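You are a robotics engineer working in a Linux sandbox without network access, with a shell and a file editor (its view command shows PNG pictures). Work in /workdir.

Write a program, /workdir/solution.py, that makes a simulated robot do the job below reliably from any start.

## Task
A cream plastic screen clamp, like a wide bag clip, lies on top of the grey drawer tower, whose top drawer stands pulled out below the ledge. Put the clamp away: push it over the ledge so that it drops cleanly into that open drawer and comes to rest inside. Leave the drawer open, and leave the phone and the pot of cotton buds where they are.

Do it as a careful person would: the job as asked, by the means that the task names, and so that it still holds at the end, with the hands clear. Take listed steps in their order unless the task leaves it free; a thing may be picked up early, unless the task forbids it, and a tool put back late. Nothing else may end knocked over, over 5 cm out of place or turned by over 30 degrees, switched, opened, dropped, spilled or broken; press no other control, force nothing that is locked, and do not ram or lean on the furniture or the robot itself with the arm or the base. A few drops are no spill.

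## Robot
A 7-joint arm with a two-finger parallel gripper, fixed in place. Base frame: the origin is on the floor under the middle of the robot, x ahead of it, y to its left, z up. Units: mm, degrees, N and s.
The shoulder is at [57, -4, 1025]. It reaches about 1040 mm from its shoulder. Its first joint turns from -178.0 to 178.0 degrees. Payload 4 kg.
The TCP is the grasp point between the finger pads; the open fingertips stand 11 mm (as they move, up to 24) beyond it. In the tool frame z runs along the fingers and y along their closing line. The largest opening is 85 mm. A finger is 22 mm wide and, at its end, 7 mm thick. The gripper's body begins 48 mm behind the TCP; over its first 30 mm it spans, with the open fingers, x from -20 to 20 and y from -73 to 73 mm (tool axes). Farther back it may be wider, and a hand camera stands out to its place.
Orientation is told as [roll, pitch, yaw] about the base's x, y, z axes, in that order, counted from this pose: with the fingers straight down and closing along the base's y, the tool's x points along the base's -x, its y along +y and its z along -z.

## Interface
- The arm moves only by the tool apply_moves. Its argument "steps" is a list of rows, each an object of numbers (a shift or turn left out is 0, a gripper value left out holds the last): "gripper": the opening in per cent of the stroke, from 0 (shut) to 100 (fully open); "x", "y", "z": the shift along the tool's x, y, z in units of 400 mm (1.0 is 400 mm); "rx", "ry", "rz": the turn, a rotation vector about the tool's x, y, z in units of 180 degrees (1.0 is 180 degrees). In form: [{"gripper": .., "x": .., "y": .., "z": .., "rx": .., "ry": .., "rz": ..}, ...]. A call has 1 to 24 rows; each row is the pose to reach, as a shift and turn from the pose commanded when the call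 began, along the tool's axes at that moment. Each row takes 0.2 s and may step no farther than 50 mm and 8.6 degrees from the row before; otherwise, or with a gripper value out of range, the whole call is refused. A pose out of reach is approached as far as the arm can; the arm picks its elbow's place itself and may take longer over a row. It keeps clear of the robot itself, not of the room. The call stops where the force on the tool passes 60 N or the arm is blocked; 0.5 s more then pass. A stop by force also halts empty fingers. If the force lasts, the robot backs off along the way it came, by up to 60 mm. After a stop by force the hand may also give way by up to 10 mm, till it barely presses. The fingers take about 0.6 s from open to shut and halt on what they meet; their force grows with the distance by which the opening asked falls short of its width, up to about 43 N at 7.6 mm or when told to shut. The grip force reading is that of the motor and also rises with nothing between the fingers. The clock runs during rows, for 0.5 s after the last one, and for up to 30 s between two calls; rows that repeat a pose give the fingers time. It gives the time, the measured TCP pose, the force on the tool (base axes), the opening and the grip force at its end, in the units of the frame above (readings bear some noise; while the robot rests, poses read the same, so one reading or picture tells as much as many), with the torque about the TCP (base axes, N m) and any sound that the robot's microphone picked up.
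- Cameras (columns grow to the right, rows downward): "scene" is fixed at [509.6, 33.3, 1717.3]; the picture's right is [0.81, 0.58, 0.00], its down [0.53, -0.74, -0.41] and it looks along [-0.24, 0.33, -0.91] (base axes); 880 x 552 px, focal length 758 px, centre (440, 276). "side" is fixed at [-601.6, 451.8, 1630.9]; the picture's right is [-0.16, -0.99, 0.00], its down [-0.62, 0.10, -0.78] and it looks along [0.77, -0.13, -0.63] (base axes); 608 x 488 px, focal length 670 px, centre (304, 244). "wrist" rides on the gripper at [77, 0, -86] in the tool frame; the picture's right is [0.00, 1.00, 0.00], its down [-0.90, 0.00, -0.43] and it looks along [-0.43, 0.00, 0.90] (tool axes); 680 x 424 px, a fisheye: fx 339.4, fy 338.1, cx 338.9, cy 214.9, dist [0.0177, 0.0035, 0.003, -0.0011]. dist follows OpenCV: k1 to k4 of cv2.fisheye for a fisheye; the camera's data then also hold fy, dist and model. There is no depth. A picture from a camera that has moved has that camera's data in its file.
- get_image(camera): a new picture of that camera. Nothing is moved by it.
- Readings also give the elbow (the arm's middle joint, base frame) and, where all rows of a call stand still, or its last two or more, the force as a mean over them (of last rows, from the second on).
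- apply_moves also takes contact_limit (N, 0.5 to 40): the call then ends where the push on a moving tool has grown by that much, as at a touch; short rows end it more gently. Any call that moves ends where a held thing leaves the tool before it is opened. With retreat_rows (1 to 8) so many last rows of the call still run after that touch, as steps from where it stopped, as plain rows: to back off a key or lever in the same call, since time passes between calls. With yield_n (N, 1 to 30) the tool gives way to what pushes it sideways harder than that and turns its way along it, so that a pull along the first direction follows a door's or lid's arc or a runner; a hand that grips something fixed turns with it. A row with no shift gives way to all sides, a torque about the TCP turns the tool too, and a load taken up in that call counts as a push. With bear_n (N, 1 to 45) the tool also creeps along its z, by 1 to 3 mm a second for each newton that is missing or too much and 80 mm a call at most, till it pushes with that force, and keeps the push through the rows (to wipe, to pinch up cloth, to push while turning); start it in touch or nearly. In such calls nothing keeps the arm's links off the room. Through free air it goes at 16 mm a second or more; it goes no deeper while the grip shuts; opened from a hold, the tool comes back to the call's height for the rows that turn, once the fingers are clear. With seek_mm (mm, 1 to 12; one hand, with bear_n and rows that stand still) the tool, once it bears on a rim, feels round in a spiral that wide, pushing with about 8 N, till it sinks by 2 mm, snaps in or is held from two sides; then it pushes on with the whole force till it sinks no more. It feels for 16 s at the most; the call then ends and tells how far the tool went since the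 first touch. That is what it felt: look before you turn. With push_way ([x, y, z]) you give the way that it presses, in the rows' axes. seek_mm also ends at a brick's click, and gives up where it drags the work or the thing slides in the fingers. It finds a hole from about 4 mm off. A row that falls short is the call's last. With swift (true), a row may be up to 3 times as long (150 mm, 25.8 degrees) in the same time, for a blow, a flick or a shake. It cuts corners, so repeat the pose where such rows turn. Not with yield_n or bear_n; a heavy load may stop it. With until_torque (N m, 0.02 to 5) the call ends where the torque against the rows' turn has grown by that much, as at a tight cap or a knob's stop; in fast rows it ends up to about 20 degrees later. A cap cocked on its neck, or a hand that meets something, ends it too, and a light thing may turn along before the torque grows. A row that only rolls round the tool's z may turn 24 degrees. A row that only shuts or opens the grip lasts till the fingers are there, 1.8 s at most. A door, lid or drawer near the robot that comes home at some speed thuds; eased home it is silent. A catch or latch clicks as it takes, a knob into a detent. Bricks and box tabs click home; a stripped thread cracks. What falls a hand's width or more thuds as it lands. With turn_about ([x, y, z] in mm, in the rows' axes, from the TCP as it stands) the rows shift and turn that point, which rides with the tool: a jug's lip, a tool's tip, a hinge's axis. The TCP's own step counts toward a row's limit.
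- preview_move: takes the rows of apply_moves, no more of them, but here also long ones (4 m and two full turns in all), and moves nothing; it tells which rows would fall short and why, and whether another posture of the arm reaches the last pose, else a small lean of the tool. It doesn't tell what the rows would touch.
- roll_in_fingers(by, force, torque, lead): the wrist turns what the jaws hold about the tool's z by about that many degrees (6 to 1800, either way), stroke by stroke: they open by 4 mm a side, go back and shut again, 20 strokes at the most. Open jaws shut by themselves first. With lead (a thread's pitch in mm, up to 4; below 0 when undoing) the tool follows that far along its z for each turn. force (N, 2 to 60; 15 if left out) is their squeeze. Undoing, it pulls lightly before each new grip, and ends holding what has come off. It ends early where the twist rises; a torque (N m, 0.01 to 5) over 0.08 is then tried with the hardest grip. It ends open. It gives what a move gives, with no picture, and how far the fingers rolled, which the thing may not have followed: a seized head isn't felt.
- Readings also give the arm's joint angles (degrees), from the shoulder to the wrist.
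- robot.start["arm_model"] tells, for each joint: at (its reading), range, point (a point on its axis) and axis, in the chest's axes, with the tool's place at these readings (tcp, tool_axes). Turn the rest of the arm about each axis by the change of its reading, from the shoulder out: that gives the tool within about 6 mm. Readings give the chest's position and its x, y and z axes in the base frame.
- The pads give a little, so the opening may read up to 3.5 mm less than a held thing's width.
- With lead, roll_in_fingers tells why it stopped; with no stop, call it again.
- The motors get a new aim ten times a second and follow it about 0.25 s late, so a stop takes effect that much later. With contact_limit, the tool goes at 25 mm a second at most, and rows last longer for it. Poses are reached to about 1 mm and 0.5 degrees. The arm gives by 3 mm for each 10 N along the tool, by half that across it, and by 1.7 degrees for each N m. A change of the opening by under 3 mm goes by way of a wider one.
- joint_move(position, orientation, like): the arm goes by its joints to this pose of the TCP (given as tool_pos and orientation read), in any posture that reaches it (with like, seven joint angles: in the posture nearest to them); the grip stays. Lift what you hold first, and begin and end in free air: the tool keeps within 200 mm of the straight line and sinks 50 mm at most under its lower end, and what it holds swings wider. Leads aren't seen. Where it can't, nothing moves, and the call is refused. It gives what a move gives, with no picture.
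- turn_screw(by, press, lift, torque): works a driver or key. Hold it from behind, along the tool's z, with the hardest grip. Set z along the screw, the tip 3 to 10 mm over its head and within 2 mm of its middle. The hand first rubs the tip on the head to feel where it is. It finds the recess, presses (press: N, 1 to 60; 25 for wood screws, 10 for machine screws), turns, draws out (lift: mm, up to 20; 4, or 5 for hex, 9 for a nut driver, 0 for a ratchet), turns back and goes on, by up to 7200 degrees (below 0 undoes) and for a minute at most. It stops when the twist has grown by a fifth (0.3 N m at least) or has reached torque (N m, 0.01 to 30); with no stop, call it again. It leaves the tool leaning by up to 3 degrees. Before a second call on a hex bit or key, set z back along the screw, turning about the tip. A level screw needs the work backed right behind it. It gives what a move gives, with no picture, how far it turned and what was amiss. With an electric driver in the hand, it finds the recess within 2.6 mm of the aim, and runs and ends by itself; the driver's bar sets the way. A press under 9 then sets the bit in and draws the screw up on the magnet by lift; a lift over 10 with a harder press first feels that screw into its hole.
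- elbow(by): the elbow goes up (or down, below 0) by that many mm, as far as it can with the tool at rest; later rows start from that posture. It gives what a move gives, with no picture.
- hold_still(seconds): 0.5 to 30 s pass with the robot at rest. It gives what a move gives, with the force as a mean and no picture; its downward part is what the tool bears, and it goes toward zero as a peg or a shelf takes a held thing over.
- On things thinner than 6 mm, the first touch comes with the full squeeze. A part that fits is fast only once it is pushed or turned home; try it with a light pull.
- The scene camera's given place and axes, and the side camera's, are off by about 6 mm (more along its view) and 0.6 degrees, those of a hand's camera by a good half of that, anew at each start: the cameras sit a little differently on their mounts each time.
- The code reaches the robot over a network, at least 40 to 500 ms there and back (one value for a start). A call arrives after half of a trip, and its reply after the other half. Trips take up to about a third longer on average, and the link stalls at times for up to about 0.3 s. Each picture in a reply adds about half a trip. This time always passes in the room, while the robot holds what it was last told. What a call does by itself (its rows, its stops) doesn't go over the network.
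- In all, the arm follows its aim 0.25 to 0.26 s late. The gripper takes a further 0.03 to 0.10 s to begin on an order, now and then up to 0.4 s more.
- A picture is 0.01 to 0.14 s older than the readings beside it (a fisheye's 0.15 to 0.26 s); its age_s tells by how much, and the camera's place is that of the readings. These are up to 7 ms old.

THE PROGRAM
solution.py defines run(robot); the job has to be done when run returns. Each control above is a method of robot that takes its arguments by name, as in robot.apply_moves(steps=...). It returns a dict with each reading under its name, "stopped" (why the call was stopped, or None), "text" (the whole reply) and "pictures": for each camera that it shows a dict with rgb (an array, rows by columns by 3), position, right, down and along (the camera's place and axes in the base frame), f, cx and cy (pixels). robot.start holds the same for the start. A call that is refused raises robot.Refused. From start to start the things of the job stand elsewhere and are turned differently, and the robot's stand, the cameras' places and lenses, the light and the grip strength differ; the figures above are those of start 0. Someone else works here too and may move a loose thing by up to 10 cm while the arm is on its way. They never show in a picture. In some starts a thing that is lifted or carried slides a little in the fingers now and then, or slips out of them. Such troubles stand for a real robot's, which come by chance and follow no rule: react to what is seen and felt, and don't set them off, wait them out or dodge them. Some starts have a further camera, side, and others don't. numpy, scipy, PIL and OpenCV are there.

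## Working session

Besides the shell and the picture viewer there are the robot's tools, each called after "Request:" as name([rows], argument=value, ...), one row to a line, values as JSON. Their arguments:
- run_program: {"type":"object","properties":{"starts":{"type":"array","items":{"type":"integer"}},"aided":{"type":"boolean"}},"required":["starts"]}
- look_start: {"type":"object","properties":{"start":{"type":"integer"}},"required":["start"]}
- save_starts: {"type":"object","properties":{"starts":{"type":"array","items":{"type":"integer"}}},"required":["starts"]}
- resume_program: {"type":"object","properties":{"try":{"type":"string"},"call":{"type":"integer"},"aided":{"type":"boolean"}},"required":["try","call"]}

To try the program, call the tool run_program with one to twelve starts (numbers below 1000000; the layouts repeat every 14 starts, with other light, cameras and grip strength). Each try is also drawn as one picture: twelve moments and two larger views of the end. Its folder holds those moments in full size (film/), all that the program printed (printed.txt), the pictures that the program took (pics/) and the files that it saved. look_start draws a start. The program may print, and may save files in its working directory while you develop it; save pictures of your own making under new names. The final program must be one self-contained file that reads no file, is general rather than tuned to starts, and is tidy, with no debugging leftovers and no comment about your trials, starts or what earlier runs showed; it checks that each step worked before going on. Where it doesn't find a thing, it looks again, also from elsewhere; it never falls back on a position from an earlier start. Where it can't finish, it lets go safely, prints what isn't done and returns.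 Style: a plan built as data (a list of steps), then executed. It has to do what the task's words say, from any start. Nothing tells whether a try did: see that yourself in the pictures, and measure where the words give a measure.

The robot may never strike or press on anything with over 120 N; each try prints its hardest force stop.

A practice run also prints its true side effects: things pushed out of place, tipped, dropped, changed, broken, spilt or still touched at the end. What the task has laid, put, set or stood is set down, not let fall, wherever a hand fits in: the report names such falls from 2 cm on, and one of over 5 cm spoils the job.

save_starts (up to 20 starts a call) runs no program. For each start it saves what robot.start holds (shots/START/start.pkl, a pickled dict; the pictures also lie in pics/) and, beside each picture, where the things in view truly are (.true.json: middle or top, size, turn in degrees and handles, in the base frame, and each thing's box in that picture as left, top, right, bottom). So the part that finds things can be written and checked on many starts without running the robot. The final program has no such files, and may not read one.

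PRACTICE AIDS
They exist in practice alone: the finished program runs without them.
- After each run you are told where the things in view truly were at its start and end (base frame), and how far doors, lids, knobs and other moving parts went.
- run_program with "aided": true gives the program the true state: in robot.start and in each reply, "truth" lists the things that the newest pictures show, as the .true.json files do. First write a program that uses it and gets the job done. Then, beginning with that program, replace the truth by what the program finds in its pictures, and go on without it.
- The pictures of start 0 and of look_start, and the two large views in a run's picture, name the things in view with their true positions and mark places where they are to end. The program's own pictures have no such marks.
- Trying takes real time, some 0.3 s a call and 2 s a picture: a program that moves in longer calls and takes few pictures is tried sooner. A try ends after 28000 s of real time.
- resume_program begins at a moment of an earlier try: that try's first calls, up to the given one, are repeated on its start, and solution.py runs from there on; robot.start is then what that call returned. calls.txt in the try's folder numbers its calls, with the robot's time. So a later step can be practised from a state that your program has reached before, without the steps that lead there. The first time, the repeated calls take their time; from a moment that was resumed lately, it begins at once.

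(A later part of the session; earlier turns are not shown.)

Request:
run_program(starts=[504,505,506,507,508,509,510])

```text
start 504: the program ran to its end; ended at 135 s after 70 calls; force stops 0; side effects: none; picture: runs/017_start504/film.png
truly, at the start (base frame, mm): screen clamp middle [468.0, 476.0, 887.0], turned 35.0 degrees; top drawer tower drawer inside top [314.0, 343.0, 665.0], turned -45.0 degrees; clamp jaw middle [471.0, 471.0, 894.0], turned to -19.0 degrees (shut 0.0, open 20.0); cotton bud pot middle [566.0, 453.0, 927.0], turned -45.0 degrees; phone middle [341.0, 592.0, 884.0], turned -31.0 degrees; top drawer tower drawer middle [311.0, 339.0, 729.0], slid to 200.0 (shut 0.0, open 304.0); bottle cap middle [-71.0, 438.0, 923.0], turned -45.0 degrees
truly, at the end (base frame, mm): screen clamp middle [342.0, 351.0, 676.0], turned -17.0 degrees; top drawer tower drawer inside top [314.0, 343.0, 665.0], turned -45.0 degrees; bottle cap middle [-71.0, 438.0, 923.0], turned -45.0 degrees; top drawer tower drawer middle [311.0, 339.0, 729.0], slid to 200.0 (shut 0.0, open 304.0); phone middle [341.0, 592.0, 884.0], turned -31.0 degrees; cotton bud pot middle [566.0, 453.0, 927.0], turned -45.0 degrees; coiled cable middle [143.0, 327.0, 700.0], turned -44.0 degrees; coiled cable middle [245.0, 224.0, 686.0], turned -46.0 degrees
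truly, parts that move: clamp jaw turns from 0 (shut) to 20 (open) degrees: -19 at the start, -19 to -19 on the way, -19 at the end; top drawer tower drawer slides from 0 (shut) to 304 (open) mm: 200 at the start, 200 to 200 on the way, 200 at the end; third right spares cabinet drawer slides from 0 (shut) to 125 (open) mm: 0 at the start, 0 to 0 on the way, 0 at the end; bottom right spares cabinet drawer slides from 0 (shut) to 125 (open) mm: 0 at the start, 0 to 0 on the way, 0 at the end; second right spares cabinet drawer slides from 0 (shut) to 125 (open) mm: 0 at the start, 0 to 0 on the way, 0 at the end; bath lid turns from 0 (shut) to 100 (open) degrees: -0 at the start, -0 to -0 on the way, -0 at the end; power key slides from 0 (shut) to 1 (open) mm: -0 at the start, -0 to -0 on the way, -0 at the end; second drawer tower drawer slides from 0 (shut) to 304 (open) mm: 0 at the start, 0 to 0 on the way, 0 at the end
The clamp lies in the open drawer.

start 505: the program ran to its end; ended at 126 s after 67 calls; force stops 0; side effects: none; picture: runs/017_start505/film.png
truly, at the start (base frame, mm): screen clamp middle [557.0, 296.0, 887.0], turned 1.0 degrees; top drawer tower drawer inside top [350.0, 307.0, 665.0], turned -45.0 degrees; clamp jaw middle [557.0, 289.0, 894.0], turned to -19.0 degrees (shut 0.0, open 20.0); phone middle [470.0, 463.0, 884.0], turned -31.0 degrees; cotton bud pot middle [601.0, 417.0, 927.0], turned -45.0 degrees; bottle cap middle [-36.0, 403.0, 923.0], turned -45.0 degrees; top drawer tower drawer middle [346.0, 304.0, 729.0], slid to 200.0 (shut 0.0, open 304.0)
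truly, at the end (base frame, mm): screen clamp middle [403.0, 306.0, 676.0], turned -3.0 degrees; top drawer tower drawer inside top [349.0, 307.0, 665.0], turned -45.0 degrees; bottle cap middle [-36.0, 403.0, 923.0], turned -45.0 degrees; phone middle [470.0, 463.0, 884.0], turned -31.0 degrees; top drawer tower drawer middle [346.0, 304.0, 729.0], slid to 200.1 (shut 0.0, open 304.0); coiled cable middle [178.0, 292.0, 700.0], turned -44.0 degrees; cotton bud pot middle [601.0, 417.0, 927.0], turned -45.0 degrees; coiled cable middle [280.0, 188.0, 686.0], turned -46.0 degrees; water bottle middle [-36.0, 403.0, 844.0], turned -45.0 degrees; coiled cable middle [178.0, 292.0, 686.0], turned -44.0 degrees
truly, parts that move: clamp jaw turns from 0 (shut) to 20 (open) degrees: -19 at the start, -19 to -19 on the way, -19 at the end; top drawer tower drawer slides from 0 (shut) to 304 (open) mm: 200 at the start, 200 to 200.1 on the way, 200.1 at the end; second drawer tower drawer slides from 0 (shut) to 304 (open) mm: 0 at the start, 0 to 0 on the way, 0 at the end; power key slides from 0 (shut) to 1 (open) mm: -0 at the start, -0 to -0 on the way, -0 at the end; bottom right spares cabinet drawer slides from 0 (shut) to 125 (open) mm: 0 at the start, 0 to 0 on the way, 0 at the end; bath lid turns from 0 (shut) to 100 (open) degrees: -0 at the start, -0 to -0 on the way, -0 at the end; third right spares cabinet drawer slides from 0 (shut) to 125 (open) mm: 0 at the start, 0 to 0 on the way, 0 at the end
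The clamp lies in the open drawer.

start 506: the program ran to its end; ended at 102 s after 56 calls; force stops 0; side effects: none; picture: runs/017_start506/film.png
truly, at the start (base frame, mm): screen clamp middle [537.0, 373.0, 887.0], turned 21.0 degrees; top drawer tower drawer inside top [385.0, 343.0, 665.0], turned -45.0 degrees; clamp jaw middle [540.0, 367.0, 894.0], turned to -19.0 degrees (shut 0.0, open 20.0); cotton bud pot middle [636.0, 453.0, 927.0], turned -45.0 degrees; phone middle [454.0, 550.0, 884.0], turned -31.0 degrees; top drawer tower drawer middle [382.0, 339.0, 729.0], slid to 200.0 (shut 0.0, open 304.0); coiled cable middle [315.0, 224.0, 686.0], turned -46.0 degrees; coiled cable middle [315.0, 224.0, 672.0], turned -46.0 degrees; coiled cable middle [214.0, 327.0, 700.0], turned -44.0 degrees; coiled cable middle [214.0, 327.0, 686.0], turned -44.0 degrees
truly, at the end (base frame, mm): screen clamp middle [391.0, 306.0, 676.0], turned -59.0 degrees; top drawer tower drawer inside top [385.0, 343.0, 665.0], turned -45.0 degrees; bottle cap middle [0.0, 438.0, 923.0], turned -45.0 degrees; phone middle [454.0, 550.0, 884.0], turned -31.0 degrees; top drawer tower drawer middle [382.0, 339.0, 729.0], slid to 200.0 (shut 0.0, open 304.0); cotton bud pot middle [636.0, 453.0, 927.0], turned -45.0 degrees; coiled cable middle [214.0, 327.0, 700.0], turned -44.0 degrees; coiled cable middle [315.0, 224.0, 686.0], turned -46.0 degrees
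truly, parts that move: clamp jaw turns from 0 (shut) to 20 (open) degrees: -19 at the start, -19 to -19 on the way, -19 at the end; top drawer tower drawer slides from 0 (shut) to 304 (open) mm: 200 at the start, 200 to 200 on the way, 200 at the end; bath lid turns from 0 (shut) to 100 (open) degrees: -0 at the start, -0 to -0 on the way, -0 at the end; start key slides from 0 (shut) to 2 (open) mm: -0 at the start, -0 to -0 on the way, -0 at the end; second drawer tower drawer slides from 0 (shut) to 304 (open) mm: 0 at the start, 0 to 0 on the way, 0 at the end; power key slides from 0 (shut) to 1 (open) mm: -0 at the start, -0 to -0 on the way, -0 at the end; third right spares cabinet drawer slides from 0 (shut) to 125 (open) mm: 0 at the start, 0 to 0 on the way, 0 at the end; second right spares cabinet drawer slides from 0 (shut) to 125 (open) mm: 0 at the start, 0 to 0 on the way, 0 at the end
The clamp lies in the open drawer.

start 507: the program ran to its end; ended at 162 s after 87 calls; force stops 0; side effects: none; picture: runs/017_start507/film.png
truly, at the start (base frame, mm): screen clamp middle [517.0, 388.0, 887.0], turned 46.0 degrees; top drawer tower drawer inside top [350.0, 378.0, 665.0], turned -45.0 degrees; phone middle [408.0, 521.0, 884.0], turned -31.0 degrees; clamp jaw middle [521.0, 383.0, 894.0], turned to -19.0 degrees (shut 0.0, open 20.0); top drawer tower drawer middle [346.0, 375.0, 729.0], slid to 200.0 (shut 0.0, open 304.0); bottle cap middle [-35.0, 474.0, 923.0], turned -45.0 degrees; cotton bud pot middle [601.0, 488.0, 927.0], turned -45.0 degrees; coiled cable middle [179.0, 363.0, 700.0], turned -44.0 degrees; coiled cable middle [280.0, 259.0, 686.0], turned -47.0 degrees; coiled cable middle [179.0,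 363.0, 686.0], turned -44.0 degrees; coiled cable middle [280.0, 259.0, 672.0], turned -47.0 degrees; water bottle middle [-35.0, 474.0, 844.0], turned -45.0 degrees; coiled cable middle [179.0, 363.0, 672.0], turned -44.0 degrees; bath lid middle [73.0, 659.0, 877.0], turned to -0.0 degrees (shut 0.0, open 100.0)
truly, at the end (base frame, mm): screen clamp middle [288.0, 359.0, 676.0], turned 149.0 degrees; top drawer tower drawer inside top [350.0, 378.0, 665.0], turned -45.0 degrees; phone middle [408.0, 521.0, 884.0], turned -31.0 degrees; bottle cap middle [-35.0, 474.0, 923.0], turned -45.0 degrees; top drawer tower drawer middle [346.0, 375.0, 729.0], slid to 200.0 (shut 0.0, open 304.0); cotton bud pot middle [601.0, 488.0, 927.0], turned -45.0 degrees; coiled cable middle [179.0, 363.0, 700.0], turned -44.0 degrees; coiled cable middle [280.0, 259.0, 686.0], turned -47.0 degrees
truly, parts that move: clamp jaw turns from 0 (shut) to 20 (open) degrees: -19 at the start, -19 to -19 on the way, -19 at the end; top drawer tower drawer slides from 0 (shut) to 304 (open) mm: 200 at the start, 200 to 200 on the way, 200 at the end; bath lid turns from 0 (shut) to 100 (open) degrees: -0 at the start, -0 to -0 on the way, -0 at the end; second drawer tower drawer slides from 0 (shut) to 304 (open) mm: 0 at the start, 0 to 0 on the way, 0 at the end; start key slides from 0 (shut) to 2 (open) mm: -0 at the start, -0 to -0 on the way, -0 at the end; power key slides from 0 (shut) to 1 (open) mm: -0 at the start, -0 to -0 on the way, -0 at the end
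The clamp lies in the open drawer.

start 508: the program ran to its end; ended at 111 s after 55 calls; force stops 0; side effects: none; picture: runs/017_start508/film.png
truly, at the start (base frame, mm): screen clamp middle [533.0, 348.0, 887.0], turned -8.0 degrees; top drawer tower drawer inside top [420.0, 378.0, 665.0], turned -45.0 degrees; bottle cap middle [35.0, 474.0, 923.0], turned -45.0 degrees; water bottle middle [35.0, 474.0, 844.0], turned -45.0 degrees; bath lid middle [143.0, 659.0, 877.0], turned to -0.0 degrees (shut 0.0, open 100.0); start key middle [127.0, 593.0, 787.0], slid to -0.0 (shut 0.0, open 2.0); coiled cable middle [249.0, 363.0, 700.0], turned -44.0 degrees; coiled cable middle [249.0, 363.0, 686.0], turned -44.0 degrees; ultrasonic bath middle [145.0, 661.0, 816.0], turned -45.0 degrees; screen cloth middle [-38.0, 560.0, 763.0], its own corners [[-132.0, 550.0, 763.0], [-31.0, 471.0, 765.0], [52.0, 568.0, 763.0], [-49.0, 647.0, 763.0]], 100% lying open; coiled cable middle [249.0, 363.0, 672.0], turned -44.0 degrees; clamp jaw middle [532.0, 342.0, 894.0], turned to -19.0 degrees (shut 0.0, open 20.0)
truly, at the end (base frame, mm): screen clamp middle [454.0, 337.0, 676.0], turned -47.0 degrees; top drawer tower drawer inside top [420.0, 378.0, 665.0], turned -45.0 degrees; bottle cap middle [35.0, 474.0, 923.0], turned -45.0 degrees; phone middle [537.0, 538.0, 884.0], turned -31.0 degrees; top drawer tower drawer middle [417.0, 375.0, 729.0], slid to 200.0 (shut 0.0, open 304.0); cotton bud pot middle [672.0, 488.0, 927.0], turned -45.0 degrees; coiled cable middle [351.0, 259.0, 686.0], turned -46.0 degrees; coiled cable middle [249.0, 363.0, 700.0], turned -44.0 degrees
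truly, parts that move: bath lid turns from 0 (shut) to 100 (open) degrees: -0 at the start, -0 to -0 on the way, -0 at the end; start key slides from 0 (shut) to 2 (open) mm: -0 at the start, -0 to -0 on the way, -0 at the end; clamp jaw turns from 0 (shut) to 20 (open) degrees: -19 at the start, -19 to -19 on the way, -19 at the end; top drawer tower drawer slides from 0 (shut) to 304 (open) mm: 200 at the start, 200 to 200 on the way, 200 at the end; second drawer tower drawer slides from 0 (shut) to 304 (open) mm: 0 at the start, 0 to 0 on the way, 0 at the end; power key slides from 0 (shut) to 1 (open) mm: -0 at the start, -0 to -0 on the way, -0 at the end
The clamp lies in the open drawer.

start 509: the program ran to its end; ended at 133 s after 73 calls; force stops 0; side effects: none; picture: runs/017_start509/film.png
truly, at the start (base frame, mm): screen clamp middle [621.0, 344.0, 887.0], turned -134.0 degrees; top drawer tower drawer inside top [420.0, 378.0, 665.0], turned -45.0 degrees; clamp jaw middle [616.0, 349.0, 894.0], turned to -19.0 degrees (shut 0.0, open 20.0); phone middle [449.0, 492.0, 884.0], turned -31.0 degrees
truly, at the end (base frame, mm): screen clamp middle [400.0, 355.0, 676.0], turned -11.0 degrees; top drawer tower drawer inside top [420.0, 378.0, 665.0], turned -45.0 degrees; phone middle [449.0, 492.0, 884.0], turned -31.0 degrees; bottle cap middle [35.0, 474.0, 923.0], turned -45.0 degrees; top drawer tower drawer middle [417.0, 375.0, 729.0], slid to 200.0 (shut 0.0, open 304.0); cotton bud pot middle [672.0, 488.0, 927.0], turned -45.0 degrees; coiled cable middle [249.0, 363.0, 700.0], turned -44.0 degrees; coiled cable middle [351.0, 259.0, 686.0], turned -46.0 degrees
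truly, parts that move: clamp jaw turns from 0 (shut) to 20 (open) degrees: -19 at the start, -19 to -19 on the way, -19 at the end; top drawer tower drawer slides from 0 (shut) to 304 (open) mm: 200 at the start, 200 to 200 on the way, 200 at the end; second drawer tower drawer slides from 0 (shut) to 304 (open) mm: 0 at the start, 0 to 0 on the way, 0 at the end; power key slides from 0 (shut) to 1 (open) mm: -0 at the start, -0 to -0 on the way, -0 at the end; bath lid turns from 0 (shut) to 100 (open) degrees: -0 at the start, -0 to -0 on the way, -0 at the end
The clamp lies in the open drawer.

start 510: the program ran to its end; ended at 99 s after 45 calls; force stops 0; side effects: none; picture: runs/017_start510/film.png
truly, at the start (base frame, mm): screen clamp middle [484.0, 340.0, 887.0], turned 167.0 degrees; top drawer tower drawer inside top [350.0, 378.0, 665.0], turned -45.0 degrees; clamp jaw middle [485.0, 347.0, 894.0], turned to -19.0 degrees (shut 0.0, open 20.0); phone middle [416.0, 529.0, 884.0], turned -31.0 degrees; bottle cap middle [-36.0, 474.0, 923.0], turned -45.0 degrees; top drawer tower drawer middle [346.0, 375.0, 729.0], slid to 200.0 (shut 0.0, open 304.0)
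truly, at the end (base frame, mm): screen clamp middle [323.0, 323.0, 691.0], turned 58.0 degrees; top drawer tower drawer inside top [350.0, 378.0, 665.0], turned -45.0 degrees; phone middle [416.0, 529.0, 884.0], turned -31.0 degrees; bottle cap middle [-36.0, 474.0, 923.0], turned -45.0 degrees; top drawer tower drawer middle [346.0, 375.0, 729.0], slid to 200.0 (shut 0.0, open 304.0); cotton bud pot middle [601.0, 488.0, 927.0], turned -45.0 degrees; coiled cable middle [280.0, 259.0, 686.0], turned -46.0 degrees; coiled cable middle [178.0, 363.0, 700.0], turned -44.0 degrees; clamp jaw middle [321.0, 321.0, 682.0], turned to -19.0 degrees (shut 0.0, open 20.0)
truly, parts that move: clamp jaw turns from 0 (shut) to 20 (open) degrees: -19 at the start, -19 to -19 on the way, -19 at the end; top drawer tower drawer slides from 0 (shut) to 304 (open) mm: 200 at the start, 200 to 200 on the way, 200 at the end; second drawer tower drawer slides from 0 (shut) to 304 (open) mm: 0 at the start, 0 to 0 on the way, 0 at the end; power key slides from 0 (shut) to 1 (open) mm: -0 at the start, -0 to -0 on the way, -0 at the end; start key slides from 0 (shut) to 2 (open) mm: -0 at the start, -0 to -0 on the way, -0 at the end
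The clamp lies in the open drawer.
```

```bash
cd /workdir && cmp solution.py dev/candidate_017.py && echo same
```

```text
same
```

Request:
run_program(starts=[511,512,513,514,515,516,517])

```text
start 511: the program ran to its end; ended at 141 s after 73 calls; force stops 0; side effects: none; picture: runs/018_start511/film.png
truly, at the start (base frame, mm): screen clamp middle [511.0, 333.0, 887.0], turned 177.0 degrees; top drawer tower drawer inside top [314.0, 343.0, 665.0], turned -45.0 degrees; phone middle [343.0, 456.0, 884.0], turned -31.0 degrees; clamp jaw middle [511.0, 339.0, 894.0], turned to -19.0 degrees (shut 0.0, open 20.0); cotton bud pot middle [566.0, 453.0, 927.0], turned -45.0 degrees; top drawer tower drawer middle [311.0, 339.0, 729.0], slid to 200.0 (shut 0.0, open 304.0); bottle cap middle [-71.0, 438.0, 923.0], turned -45.0 degrees
truly, at the end (base frame, mm): screen clamp middle [345.0, 228.0, 676.0], turned 110.0 degrees; top drawer tower drawer inside top [314.0, 343.0, 665.0], turned -45.0 degrees; phone middle [343.0, 456.0, 884.0], turned -31.0 degrees; bottle cap middle [-71.0, 438.0, 923.0], turned -45.0 degrees; top drawer tower drawer middle [311.0, 339.0, 729.0], slid to 200.0 (shut 0.0, open 304.0); cotton bud pot middle [566.0, 453.0, 927.0], turned -45.0 degrees; coiled cable middle [143.0, 327.0, 700.0], turned -44.0 degrees; coiled cable middle [245.0, 224.0, 686.0], turned -47.0 degrees
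truly, parts that move: clamp jaw turns from 0 (shut) to 20 (open) degrees: -19 at the start, -19 to -19 on the way, -19 at the end; top drawer tower drawer slides from 0 (shut) to 304 (open) mm: 200 at the start, 200 to 200 on the way, 200 at the end; second drawer tower drawer slides from 0 (shut) to 304 (open) mm: 0 at the start, 0 to 0 on the way, 0 at the end; power key slides from 0 (shut) to 1 (open) mm: -0 at the start, -0 to -0 on the way, -0 at the end
The clamp lies in the open drawer.

start 512: the program ran to its end; ended at 137 s after 59 calls; force stops 0; side effects: none; picture: runs/018_start512/film.png
truly, at the start (base frame, mm): screen clamp middle [462.0, 326.0, 887.0], turned 165.0 degrees; top drawer tower drawer inside top [385.0, 343.0, 665.0], turned -45.0 degrees; clamp jaw middle [463.0, 333.0, 894.0], turned to -19.0 degrees (shut 0.0, open 20.0)
truly, at the end (base frame, mm): screen clamp middle [459.0, 323.0, 676.0], turned -108.0 degrees; top drawer tower drawer inside top [385.0, 343.0, 665.0], turned -45.0 degrees; bottle cap middle [0.0, 438.0, 923.0], turned -45.0 degrees; top drawer tower drawer middle [382.0, 339.0, 729.0], slid to 200.0 (shut 0.0, open 304.0); phone middle [427.0, 577.0, 884.0], turned -31.0 degrees; coiled cable middle [315.0, 224.0, 686.0], turned -46.0 degrees; cotton bud pot middle [636.0, 453.0, 927.0], turned -45.0 degrees; coiled cable middle [214.0, 327.0, 700.0], turned -44.0 degrees
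truly, parts that move: clamp jaw turns from 0 (shut) to 20 (open) degrees: -19 at the start, -19 to -19 on the way, -19 at the end; top drawer tower drawer slides from 0 (shut) to 304 (open) mm: 200 at the start, 200 to 200 on the way, 200 at the end; second drawer tower drawer slides from 0 (shut) to 304 (open) mm: 0 at the start, 0 to 0 on the way, 0 at the end; power key slides from 0 (shut) to 1 (open) mm: -0 at the start, -0 to -0 on the way, -0 at the end; start key slides from 0 (shut) to 2 (open) mm: -0 at the start, -0 to -0 on the way, -0 at the end; bath lid turns from 0 (shut) to 100 (open) degrees: -0 at the start, -0 to -0 on the way, -0 at the end; bottom right spares cabinet drawer slides from 0 (shut) to 125 (open) mm: 0 at the start, 0 to 0 on the way, 0 at the end; third right spares cabinet drawer slides from 0 (shut) to 125 (open) mm: 0 at the start, 0 to 0 on the way, 0 at the end
The clamp lies in the open drawer.

start 513: the program ran to its end; ended at 127 s after 55 calls; force stops 0; side effects: none; picture: runs/018_start513/film.png
truly, at the start (base frame, mm): screen clamp middle [568.0, 352.0, 887.0], turned -3.0 degrees; top drawer tower drawer inside top [385.0, 343.0, 665.0], turned -45.0 degrees; bottle cap middle [0.0, 438.0, 923.0], turned -45.0 degrees; water bottle middle [0.0, 438.0, 844.0], turned -45.0 degrees; bath lid middle [108.0, 624.0, 877.0], turned to -0.0 degrees (shut 0.0, open 100.0); start key middle [92.0, 557.0, 787.0], slid to -0.0 (shut 0.0, open 2.0); ultrasonic bath middle [110.0, 626.0, 816.0], turned -45.0 degrees; screen cloth middle [-73.0, 524.0, 763.0], its own corners [[-167.0, 515.0, 763.0], [-66.0, 436.0, 765.0], [17.0, 533.0, 763.0], [-84.0, 612.0, 763.0]], 100% lying open
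truly, at the end (base frame, mm): screen clamp middle [406.0, 296.0, 676.0], turned -39.0 degrees; top drawer tower drawer inside top [385.0, 343.0, 665.0], turned -45.0 degrees; bottle cap middle [0.0, 438.0, 923.0], turned -45.0 degrees; phone middle [451.0, 553.0, 884.0], turned -31.0 degrees; top drawer tower drawer middle [382.0, 339.0, 729.0], slid to 200.0 (shut 0.0, open 304.0); cotton bud pot middle [636.0, 453.0, 927.0], turned -45.0 degrees; coiled cable middle [214.0, 327.0, 700.0], turned -44.0 degrees; coiled cable middle [315.0, 224.0, 686.0], turned -47.0 degrees
truly, parts that move: bath lid turns from 0 (shut) to 100 (open) degrees: -0 at the start, -0 to -0 on the way, -0 at the end; start key slides from 0 (shut) to 2 (open) mm: -0 at the start, -0 to -0 on the way, -0 at the end; clamp jaw turns from 0 (shut) to 20 (open) degrees: -19 at the start, -19 to -19 on the way, -19 at the end; top drawer tower drawer slides from 0 (shut) to 304 (open) mm: 200 at the start, 200 to 200 on the way, 200 at the end; power key slides from 0 (shut) to 1 (open) mm: -0 at the start, -0 to -0 on the way, -0 at the end; second drawer tower drawer slides from 0 (shut) to 304 (open) mm: 0 at the start, 0 to 0 on the way, 0 at the end
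The clamp lies in the open drawer.

start 514: the program ran to its end; ended at 137 s after 67 calls; force stops 0; side effects: none; picture: runs/018_start514/film.png
truly, at the start (base frame, mm): screen clamp middle [517.0, 355.0, 887.0], turned 8.0 degrees; top drawer tower drawer inside top [385.0, 343.0, 665.0], turned -45.0 degrees; bottle cap middle [0.0, 438.0, 923.0], turned -45.0 degrees; water bottle middle [0.0, 438.0, 844.0], turned -45.0 degrees; bath lid middle [108.0, 624.0, 877.0], turned to -0.0 degrees (shut 0.0, open 100.0); start key middle [92.0, 557.0, 787.0], slid to -0.0 (shut 0.0, open 2.0); coiled cable middle [214.0, 327.0, 700.0], turned -44.0 degrees; ultrasonic bath middle [109.0, 626.0, 816.0], turned -45.0 degrees; clamp jaw middle [518.0, 348.0, 894.0], turned to -19.0 degrees (shut 0.0, open 20.0); coiled cable middle [214.0, 327.0, 686.0], turned -44.0 degrees; coiled cable middle [214.0, 327.0, 672.0], turned -44.0 degrees; top drawer tower drawer middle [382.0, 339.0, 729.0], slid to 200.0 (shut 0.0, open 304.0)
truly, at the end (base frame, mm): screen clamp middle [437.0, 321.0, 676.0], turned -27.0 degrees; top drawer tower drawer inside top [385.0, 343.0, 665.0], turned -45.0 degrees; bottle cap middle [0.0, 438.0, 923.0], turned -45.0 degrees; top drawer tower drawer middle [382.0, 339.0, 729.0], slid to 200.0 (shut 0.0, open 304.0); phone middle [500.0, 543.0, 884.0], turned -31.0 degrees; coiled cable middle [315.0, 224.0, 686.0], turned -46.0 degrees; coiled cable middle [214.0, 327.0, 700.0], turned -44.0 degrees; cotton bud pot middle [636.0, 453.0, 927.0], turned -45.0 degrees; coiled cable middle [315.0, 224.0, 672.0], turned -46.0 degrees; coiled cable middle [214.0, 327.0, 686.0], turned -44.0 degrees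; water bottle middle [0.0, 438.0, 844.0], turned -45.0 degrees
truly, parts that move: bath lid turns from 0 (shut) to 100 (open) degrees: -0 at the start, -0 to -0 on the way, -0 at the end; start key slides from 0 (shut) to 2 (open) mm: -0 at the start, -0 to -0 on the way, -0 at the end; clamp jaw turns from 0 (shut) to 20 (open) degrees: -19 at the start, -19 to -19 on the way, -19 at the end; top drawer tower drawer slides from 0 (shut) to 304 (open) mm: 200 at the start, 200 to 200 on the way, 200 at the end; second drawer tower drawer slides from 0 (shut) to 304 (open) mm: 0 at the start, 0 to 0 on the way, 0 at the end; power key slides from 0 (shut) to 1 (open) mm: -0 at the start, -0 to -0 on the way, -0 at the end
The clamp lies in the open drawer.

start 515: the program ran to its end; ended at 132 s after 61 calls; force stops 0; side effects: none; picture: runs/018_start515/film.png
truly, at the start (base frame, mm): screen clamp middle [567.0, 359.0, 887.0], turned 161.0 degrees; top drawer tower drawer inside top [420.0, 378.0, 665.0], turned -45.0 degrees; bottle cap middle [35.0, 474.0, 923.0], turned -45.0 degrees; water bottle middle [35.0, 474.0, 844.0], turned -45.0 degrees; bath lid middle [143.0, 659.0, 877.0], turned to -0.0 degrees (shut 0.0, open 100.0); start key middle [127.0, 593.0, 787.0], slid to -0.0 (shut 0.0, open 2.0); coiled cable middle [249.0, 363.0, 700.0], turned -44.0 degrees; coiled cable middle [249.0, 363.0, 686.0], turned -44.0 degrees; phone middle [465.0, 508.0, 884.0], turned -31.0 degrees; ultrasonic bath middle [145.0, 661.0, 816.0], turned -45.0 degrees; screen cloth middle [-38.0, 560.0, 763.0], its own corners [[-132.0, 550.0, 763.0], [-31.0, 471.0, 765.0], [52.0, 568.0, 763.0], [-49.0, 647.0, 763.0]], 100% lying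 open; coiled cable middle [249.0, 363.0, 672.0], turned -44.0 degrees
truly, at the end (base frame, mm): screen clamp middle [474.0, 294.0, 676.0], turned 123.0 degrees; top drawer tower drawer inside top [420.0, 378.0, 665.0], turned -45.0 degrees; phone middle [465.0, 508.0, 884.0], turned -31.0 degrees; bottle cap middle [35.0, 474.0, 923.0], turned -45.0 degrees; top drawer tower drawer middle [417.0, 375.0, 729.0], slid to 200.0 (shut 0.0, open 304.0); coiled cable middle [249.0, 363.0, 700.0], turned -44.0 degrees; coiled cable middle [351.0, 259.0, 686.0], turned -46.0 degrees; cotton bud pot middle [672.0, 488.0, 927.0], turned -45.0 degrees; water bottle middle [35.0, 474.0, 844.0], turned -45.0 degrees; coiled cable middle [249.0, 363.0, 686.0], turned -44.0 degrees; coiled cable middle [351.0, 259.0, 672.0], turned -46.0 degrees
truly, parts that move: bath lid turns from 0 (shut) to 100 (open) degrees: -0 at the start, -0 to -0 on the way, -0 at the end; start key slides from 0 (shut) to 2 (open) mm: -0 at the start, -0 to -0 on the way, -0 at the end; clamp jaw turns from 0 (shut) to 20 (open) degrees: -19 at the start, -19 to -19 on the way, -19 at the end; top drawer tower drawer slides from 0 (shut) to 304 (open) mm: 200 at the start, 200 to 200 on the way, 200 at the end; second drawer tower drawer slides from 0 (shut) to 304 (open) mm: 0 at the start, 0 to 0 on the way, 0 at the end; power key slides from 0 (shut) to 1 (open) mm: -0 at the start, -0 to -0 on the way, -0 at the end
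The clamp lies in the open drawer.

start 516: the program ran to its end; ended at 102 s after 53 calls; force stops 0; side effects: none; picture: runs/018_start516/film.png
truly, at the start (base frame, mm): screen clamp middle [468.0, 350.0, 887.0], turned -40.0 degrees; top drawer tower drawer inside top [350.0, 378.0, 665.0], turned -45.0 degrees; clamp jaw middle [464.0, 346.0, 894.0], turned to -19.0 degrees (shut 0.0, open 20.0)
truly, at the end (base frame, mm): screen clamp middle [512.0, 400.0, 676.0], turned -50.0 degrees; top drawer tower drawer inside top [350.0, 378.0, 665.0], turned -45.0 degrees; bottle cap middle [-35.0, 474.0, 923.0], turned -45.0 degrees; top drawer tower drawer middle [346.0, 375.0, 729.0], slid to 200.0 (shut 0.0, open 304.0); phone middle [385.0, 619.0, 884.0], turned -31.0 degrees; cotton bud pot middle [601.0, 488.0, 927.0], turned -45.0 degrees; coiled cable middle [179.0, 363.0, 700.0], turned -44.0 degrees; coiled cable middle [280.0, 259.0, 686.0], turned -47.0 degrees
truly, parts that move: clamp jaw turns from 0 (shut) to 20 (open) degrees: -19 at the start, -19 to -19 on the way, -19 at the end; top drawer tower drawer slides from 0 (shut) to 304 (open) mm: 200 at the start, 200 to 200 on the way, 200 at the end; bath lid turns from 0 (shut) to 100 (open) degrees: -0 at the start, -0 to -0 on the way, -0 at the end; second drawer tower drawer slides from 0 (shut) to 304 (open) mm: 0 at the start, 0 to 0 on the way, 0 at the end; power key slides from 0 (shut) to 1 (open) mm: -0 at the start, -0 to -0 on the way, -0 at the end
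Stopped: the clamp has left the top, but was not seen inside the drawer. Not done: check that the clamp lies in the drawer.

start 517: the program ran to its end; ended at 100 s after 51 calls; force stops 0; side effects: none; picture: runs/018_start517/film.png
truly, at the start (base frame, mm): screen clamp middle [525.0, 280.0, 887.0], turned -33.0 degrees; top drawer tower drawer inside top [350.0, 307.0, 665.0], turned -45.0 degrees; clamp jaw middle [521.0, 275.0, 894.0], turned to -19.0 degrees (shut 0.0, open 20.0)
truly, at the end (base frame, mm): screen clamp middle [398.0, 268.0, 676.0], turned -46.0 degrees; top drawer tower drawer inside top [350.0, 307.0, 665.0], turned -45.0 degrees; phone middle [397.0, 440.0, 884.0], turned -31.0 degrees; bottle cap middle [-36.0, 403.0, 923.0], turned -45.0 degrees; top drawer tower drawer middle [346.0, 304.0, 729.0], slid to 200.0 (shut 0.0, open 304.0); cotton bud pot middle [601.0, 417.0, 927.0], turned -45.0 degrees; coiled cable middle [178.0, 292.0, 700.0], turned -44.0 degrees; coiled cable middle [280.0, 188.0, 686.0], turned -46.0 degrees
truly, parts that move: clamp jaw turns from 0 (shut) to 20 (open) degrees: -19 at the start, -19 to -19 on the way, -19 at the end; top drawer tower drawer slides from 0 (shut) to 304 (open) mm: 200 at the start, 200 to 200 on the way, 200 at the end; second drawer tower drawer slides from 0 (shut) to 304 (open) mm: 0 at the start, 0 to 0 on the way, 0 at the end; power key slides from 0 (shut) to 1 (open) mm: -0 at the start, -0 to -0 on the way, -0 at the end
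The clamp lies in the open drawer.
```

View /workdir/runs/017_start510/film.png

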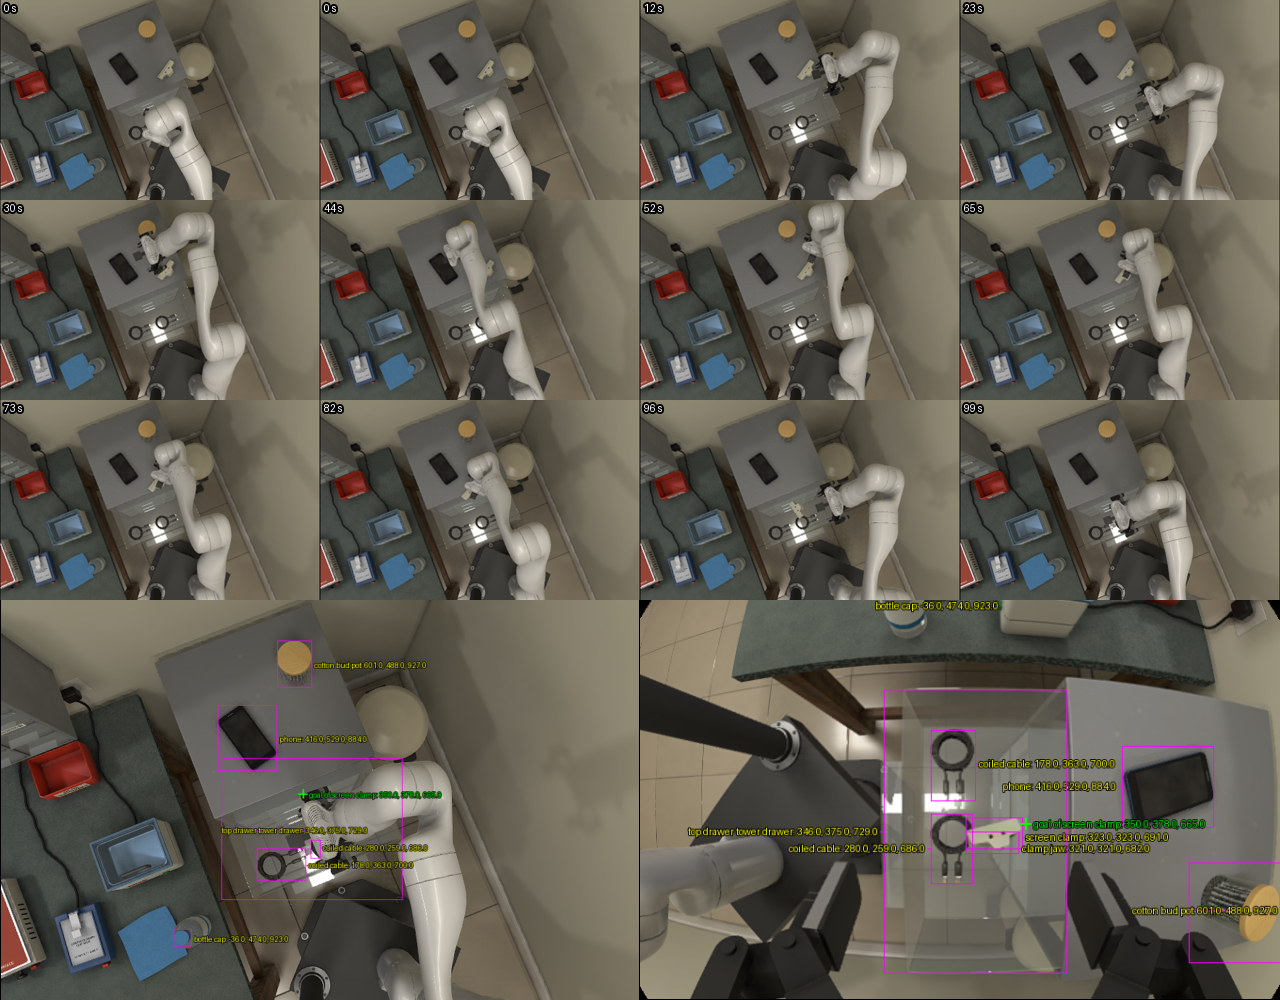

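```bash
cd /workdir; ls runs | tail -20; ls runs/018_start516 runs/018_start516/pics; cat runs/018_start516/printed.txt; cat runs/018_start516/calls.txt | tail -40
```

```text
015_start103
015_start13
015_start14
016_start103
016_start13
016_start19
017_start504
017_start505
017_start506
017_start507
017_start508
017_start509
017_start510
018_start511
018_start512
018_start513
018_start514
018_start515
018_start516
018_start517
runs/018_start516:
calls.txt
film
film.png
pics
printed.txt
solution.py

runs/018_start516/pics:
000_scene.json
000_scene.png
000_side.json
000_side.png
000_wrist.json
000_wrist.png
001_scene.json
001_scene.png
002_wrist.json
002_wrist.png
003_side.json
003_side.png
008_wrist.json
008_wrist.png
010_wrist.json
010_wrist.png
013_wrist.json
013_wrist.png
015_wrist.json
015_wrist.png
018_wrist.json
018_wrist.png
021_wrist.json
021_wrist.png
027_wrist.json
027_wrist.png
030_wrist.json
030_wrist.png
032_wrist.json
032_wrist.png
035_wrist.json
035_wrist.png
037_wrist.json
037_wrist.png
041_wrist.json
041_wrist.png
043_wrist.json
043_wrist.png
046_wrist.json
046_wrist.png
048_wrist.json
048_wrist.png
051_wrist.json
051_wrist.png
057_wrist.json
057_wrist.png
060_wrist.json
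060_wrist.png
062_wrist.json
062_wrist.png
064_wrist.json
064_wrist.png
067_wrist.json
067_wrist.png
Stopped: the clamp has left the top, but was not seen inside the drawer. Not done: check that the clamp lies in the drawer.
14 29.5 s get_image
15 35.2 s apply_moves
16 35.4 s get_image
17 38.2 s apply_moves
18 41.9 s apply_moves
19 43.9 s apply_moves
20 45.2 s apply_moves
21 45.3 s get_image
22 50.2 s apply_moves
23 50.3 s get_image
24 53.1 s apply_moves
25 53.2 s get_image
26 57.7 s apply_moves
27 57.9 s get_image
28 61.3 s apply_moves
29 61.4 s get_image
30 64.5 s apply_moves
31 66.2 s apply_moves
32 66.3 s get_image
33 68.8 s apply_moves
34 69.0 s get_image
35 73.2 s apply_moves
36 73.4 s get_image
37 77.4 s apply_moves
38 77.5 s get_image
39 81.1 s apply_moves
40 81.3 s get_image
41 84.5 s apply_moves
42 87.2 s apply_moves
43 89.0 s apply_moves
44 91.9 s apply_moves
45 92.0 s get_image
46 95.9 s apply_moves
47 96.0 s get_image
48 98.0 s apply_moves
49 98.1 s get_image
50 100.1 s apply_moves
51 100.2 s get_image
52 102.2 s apply_moves
53 102.3 s get_image
```

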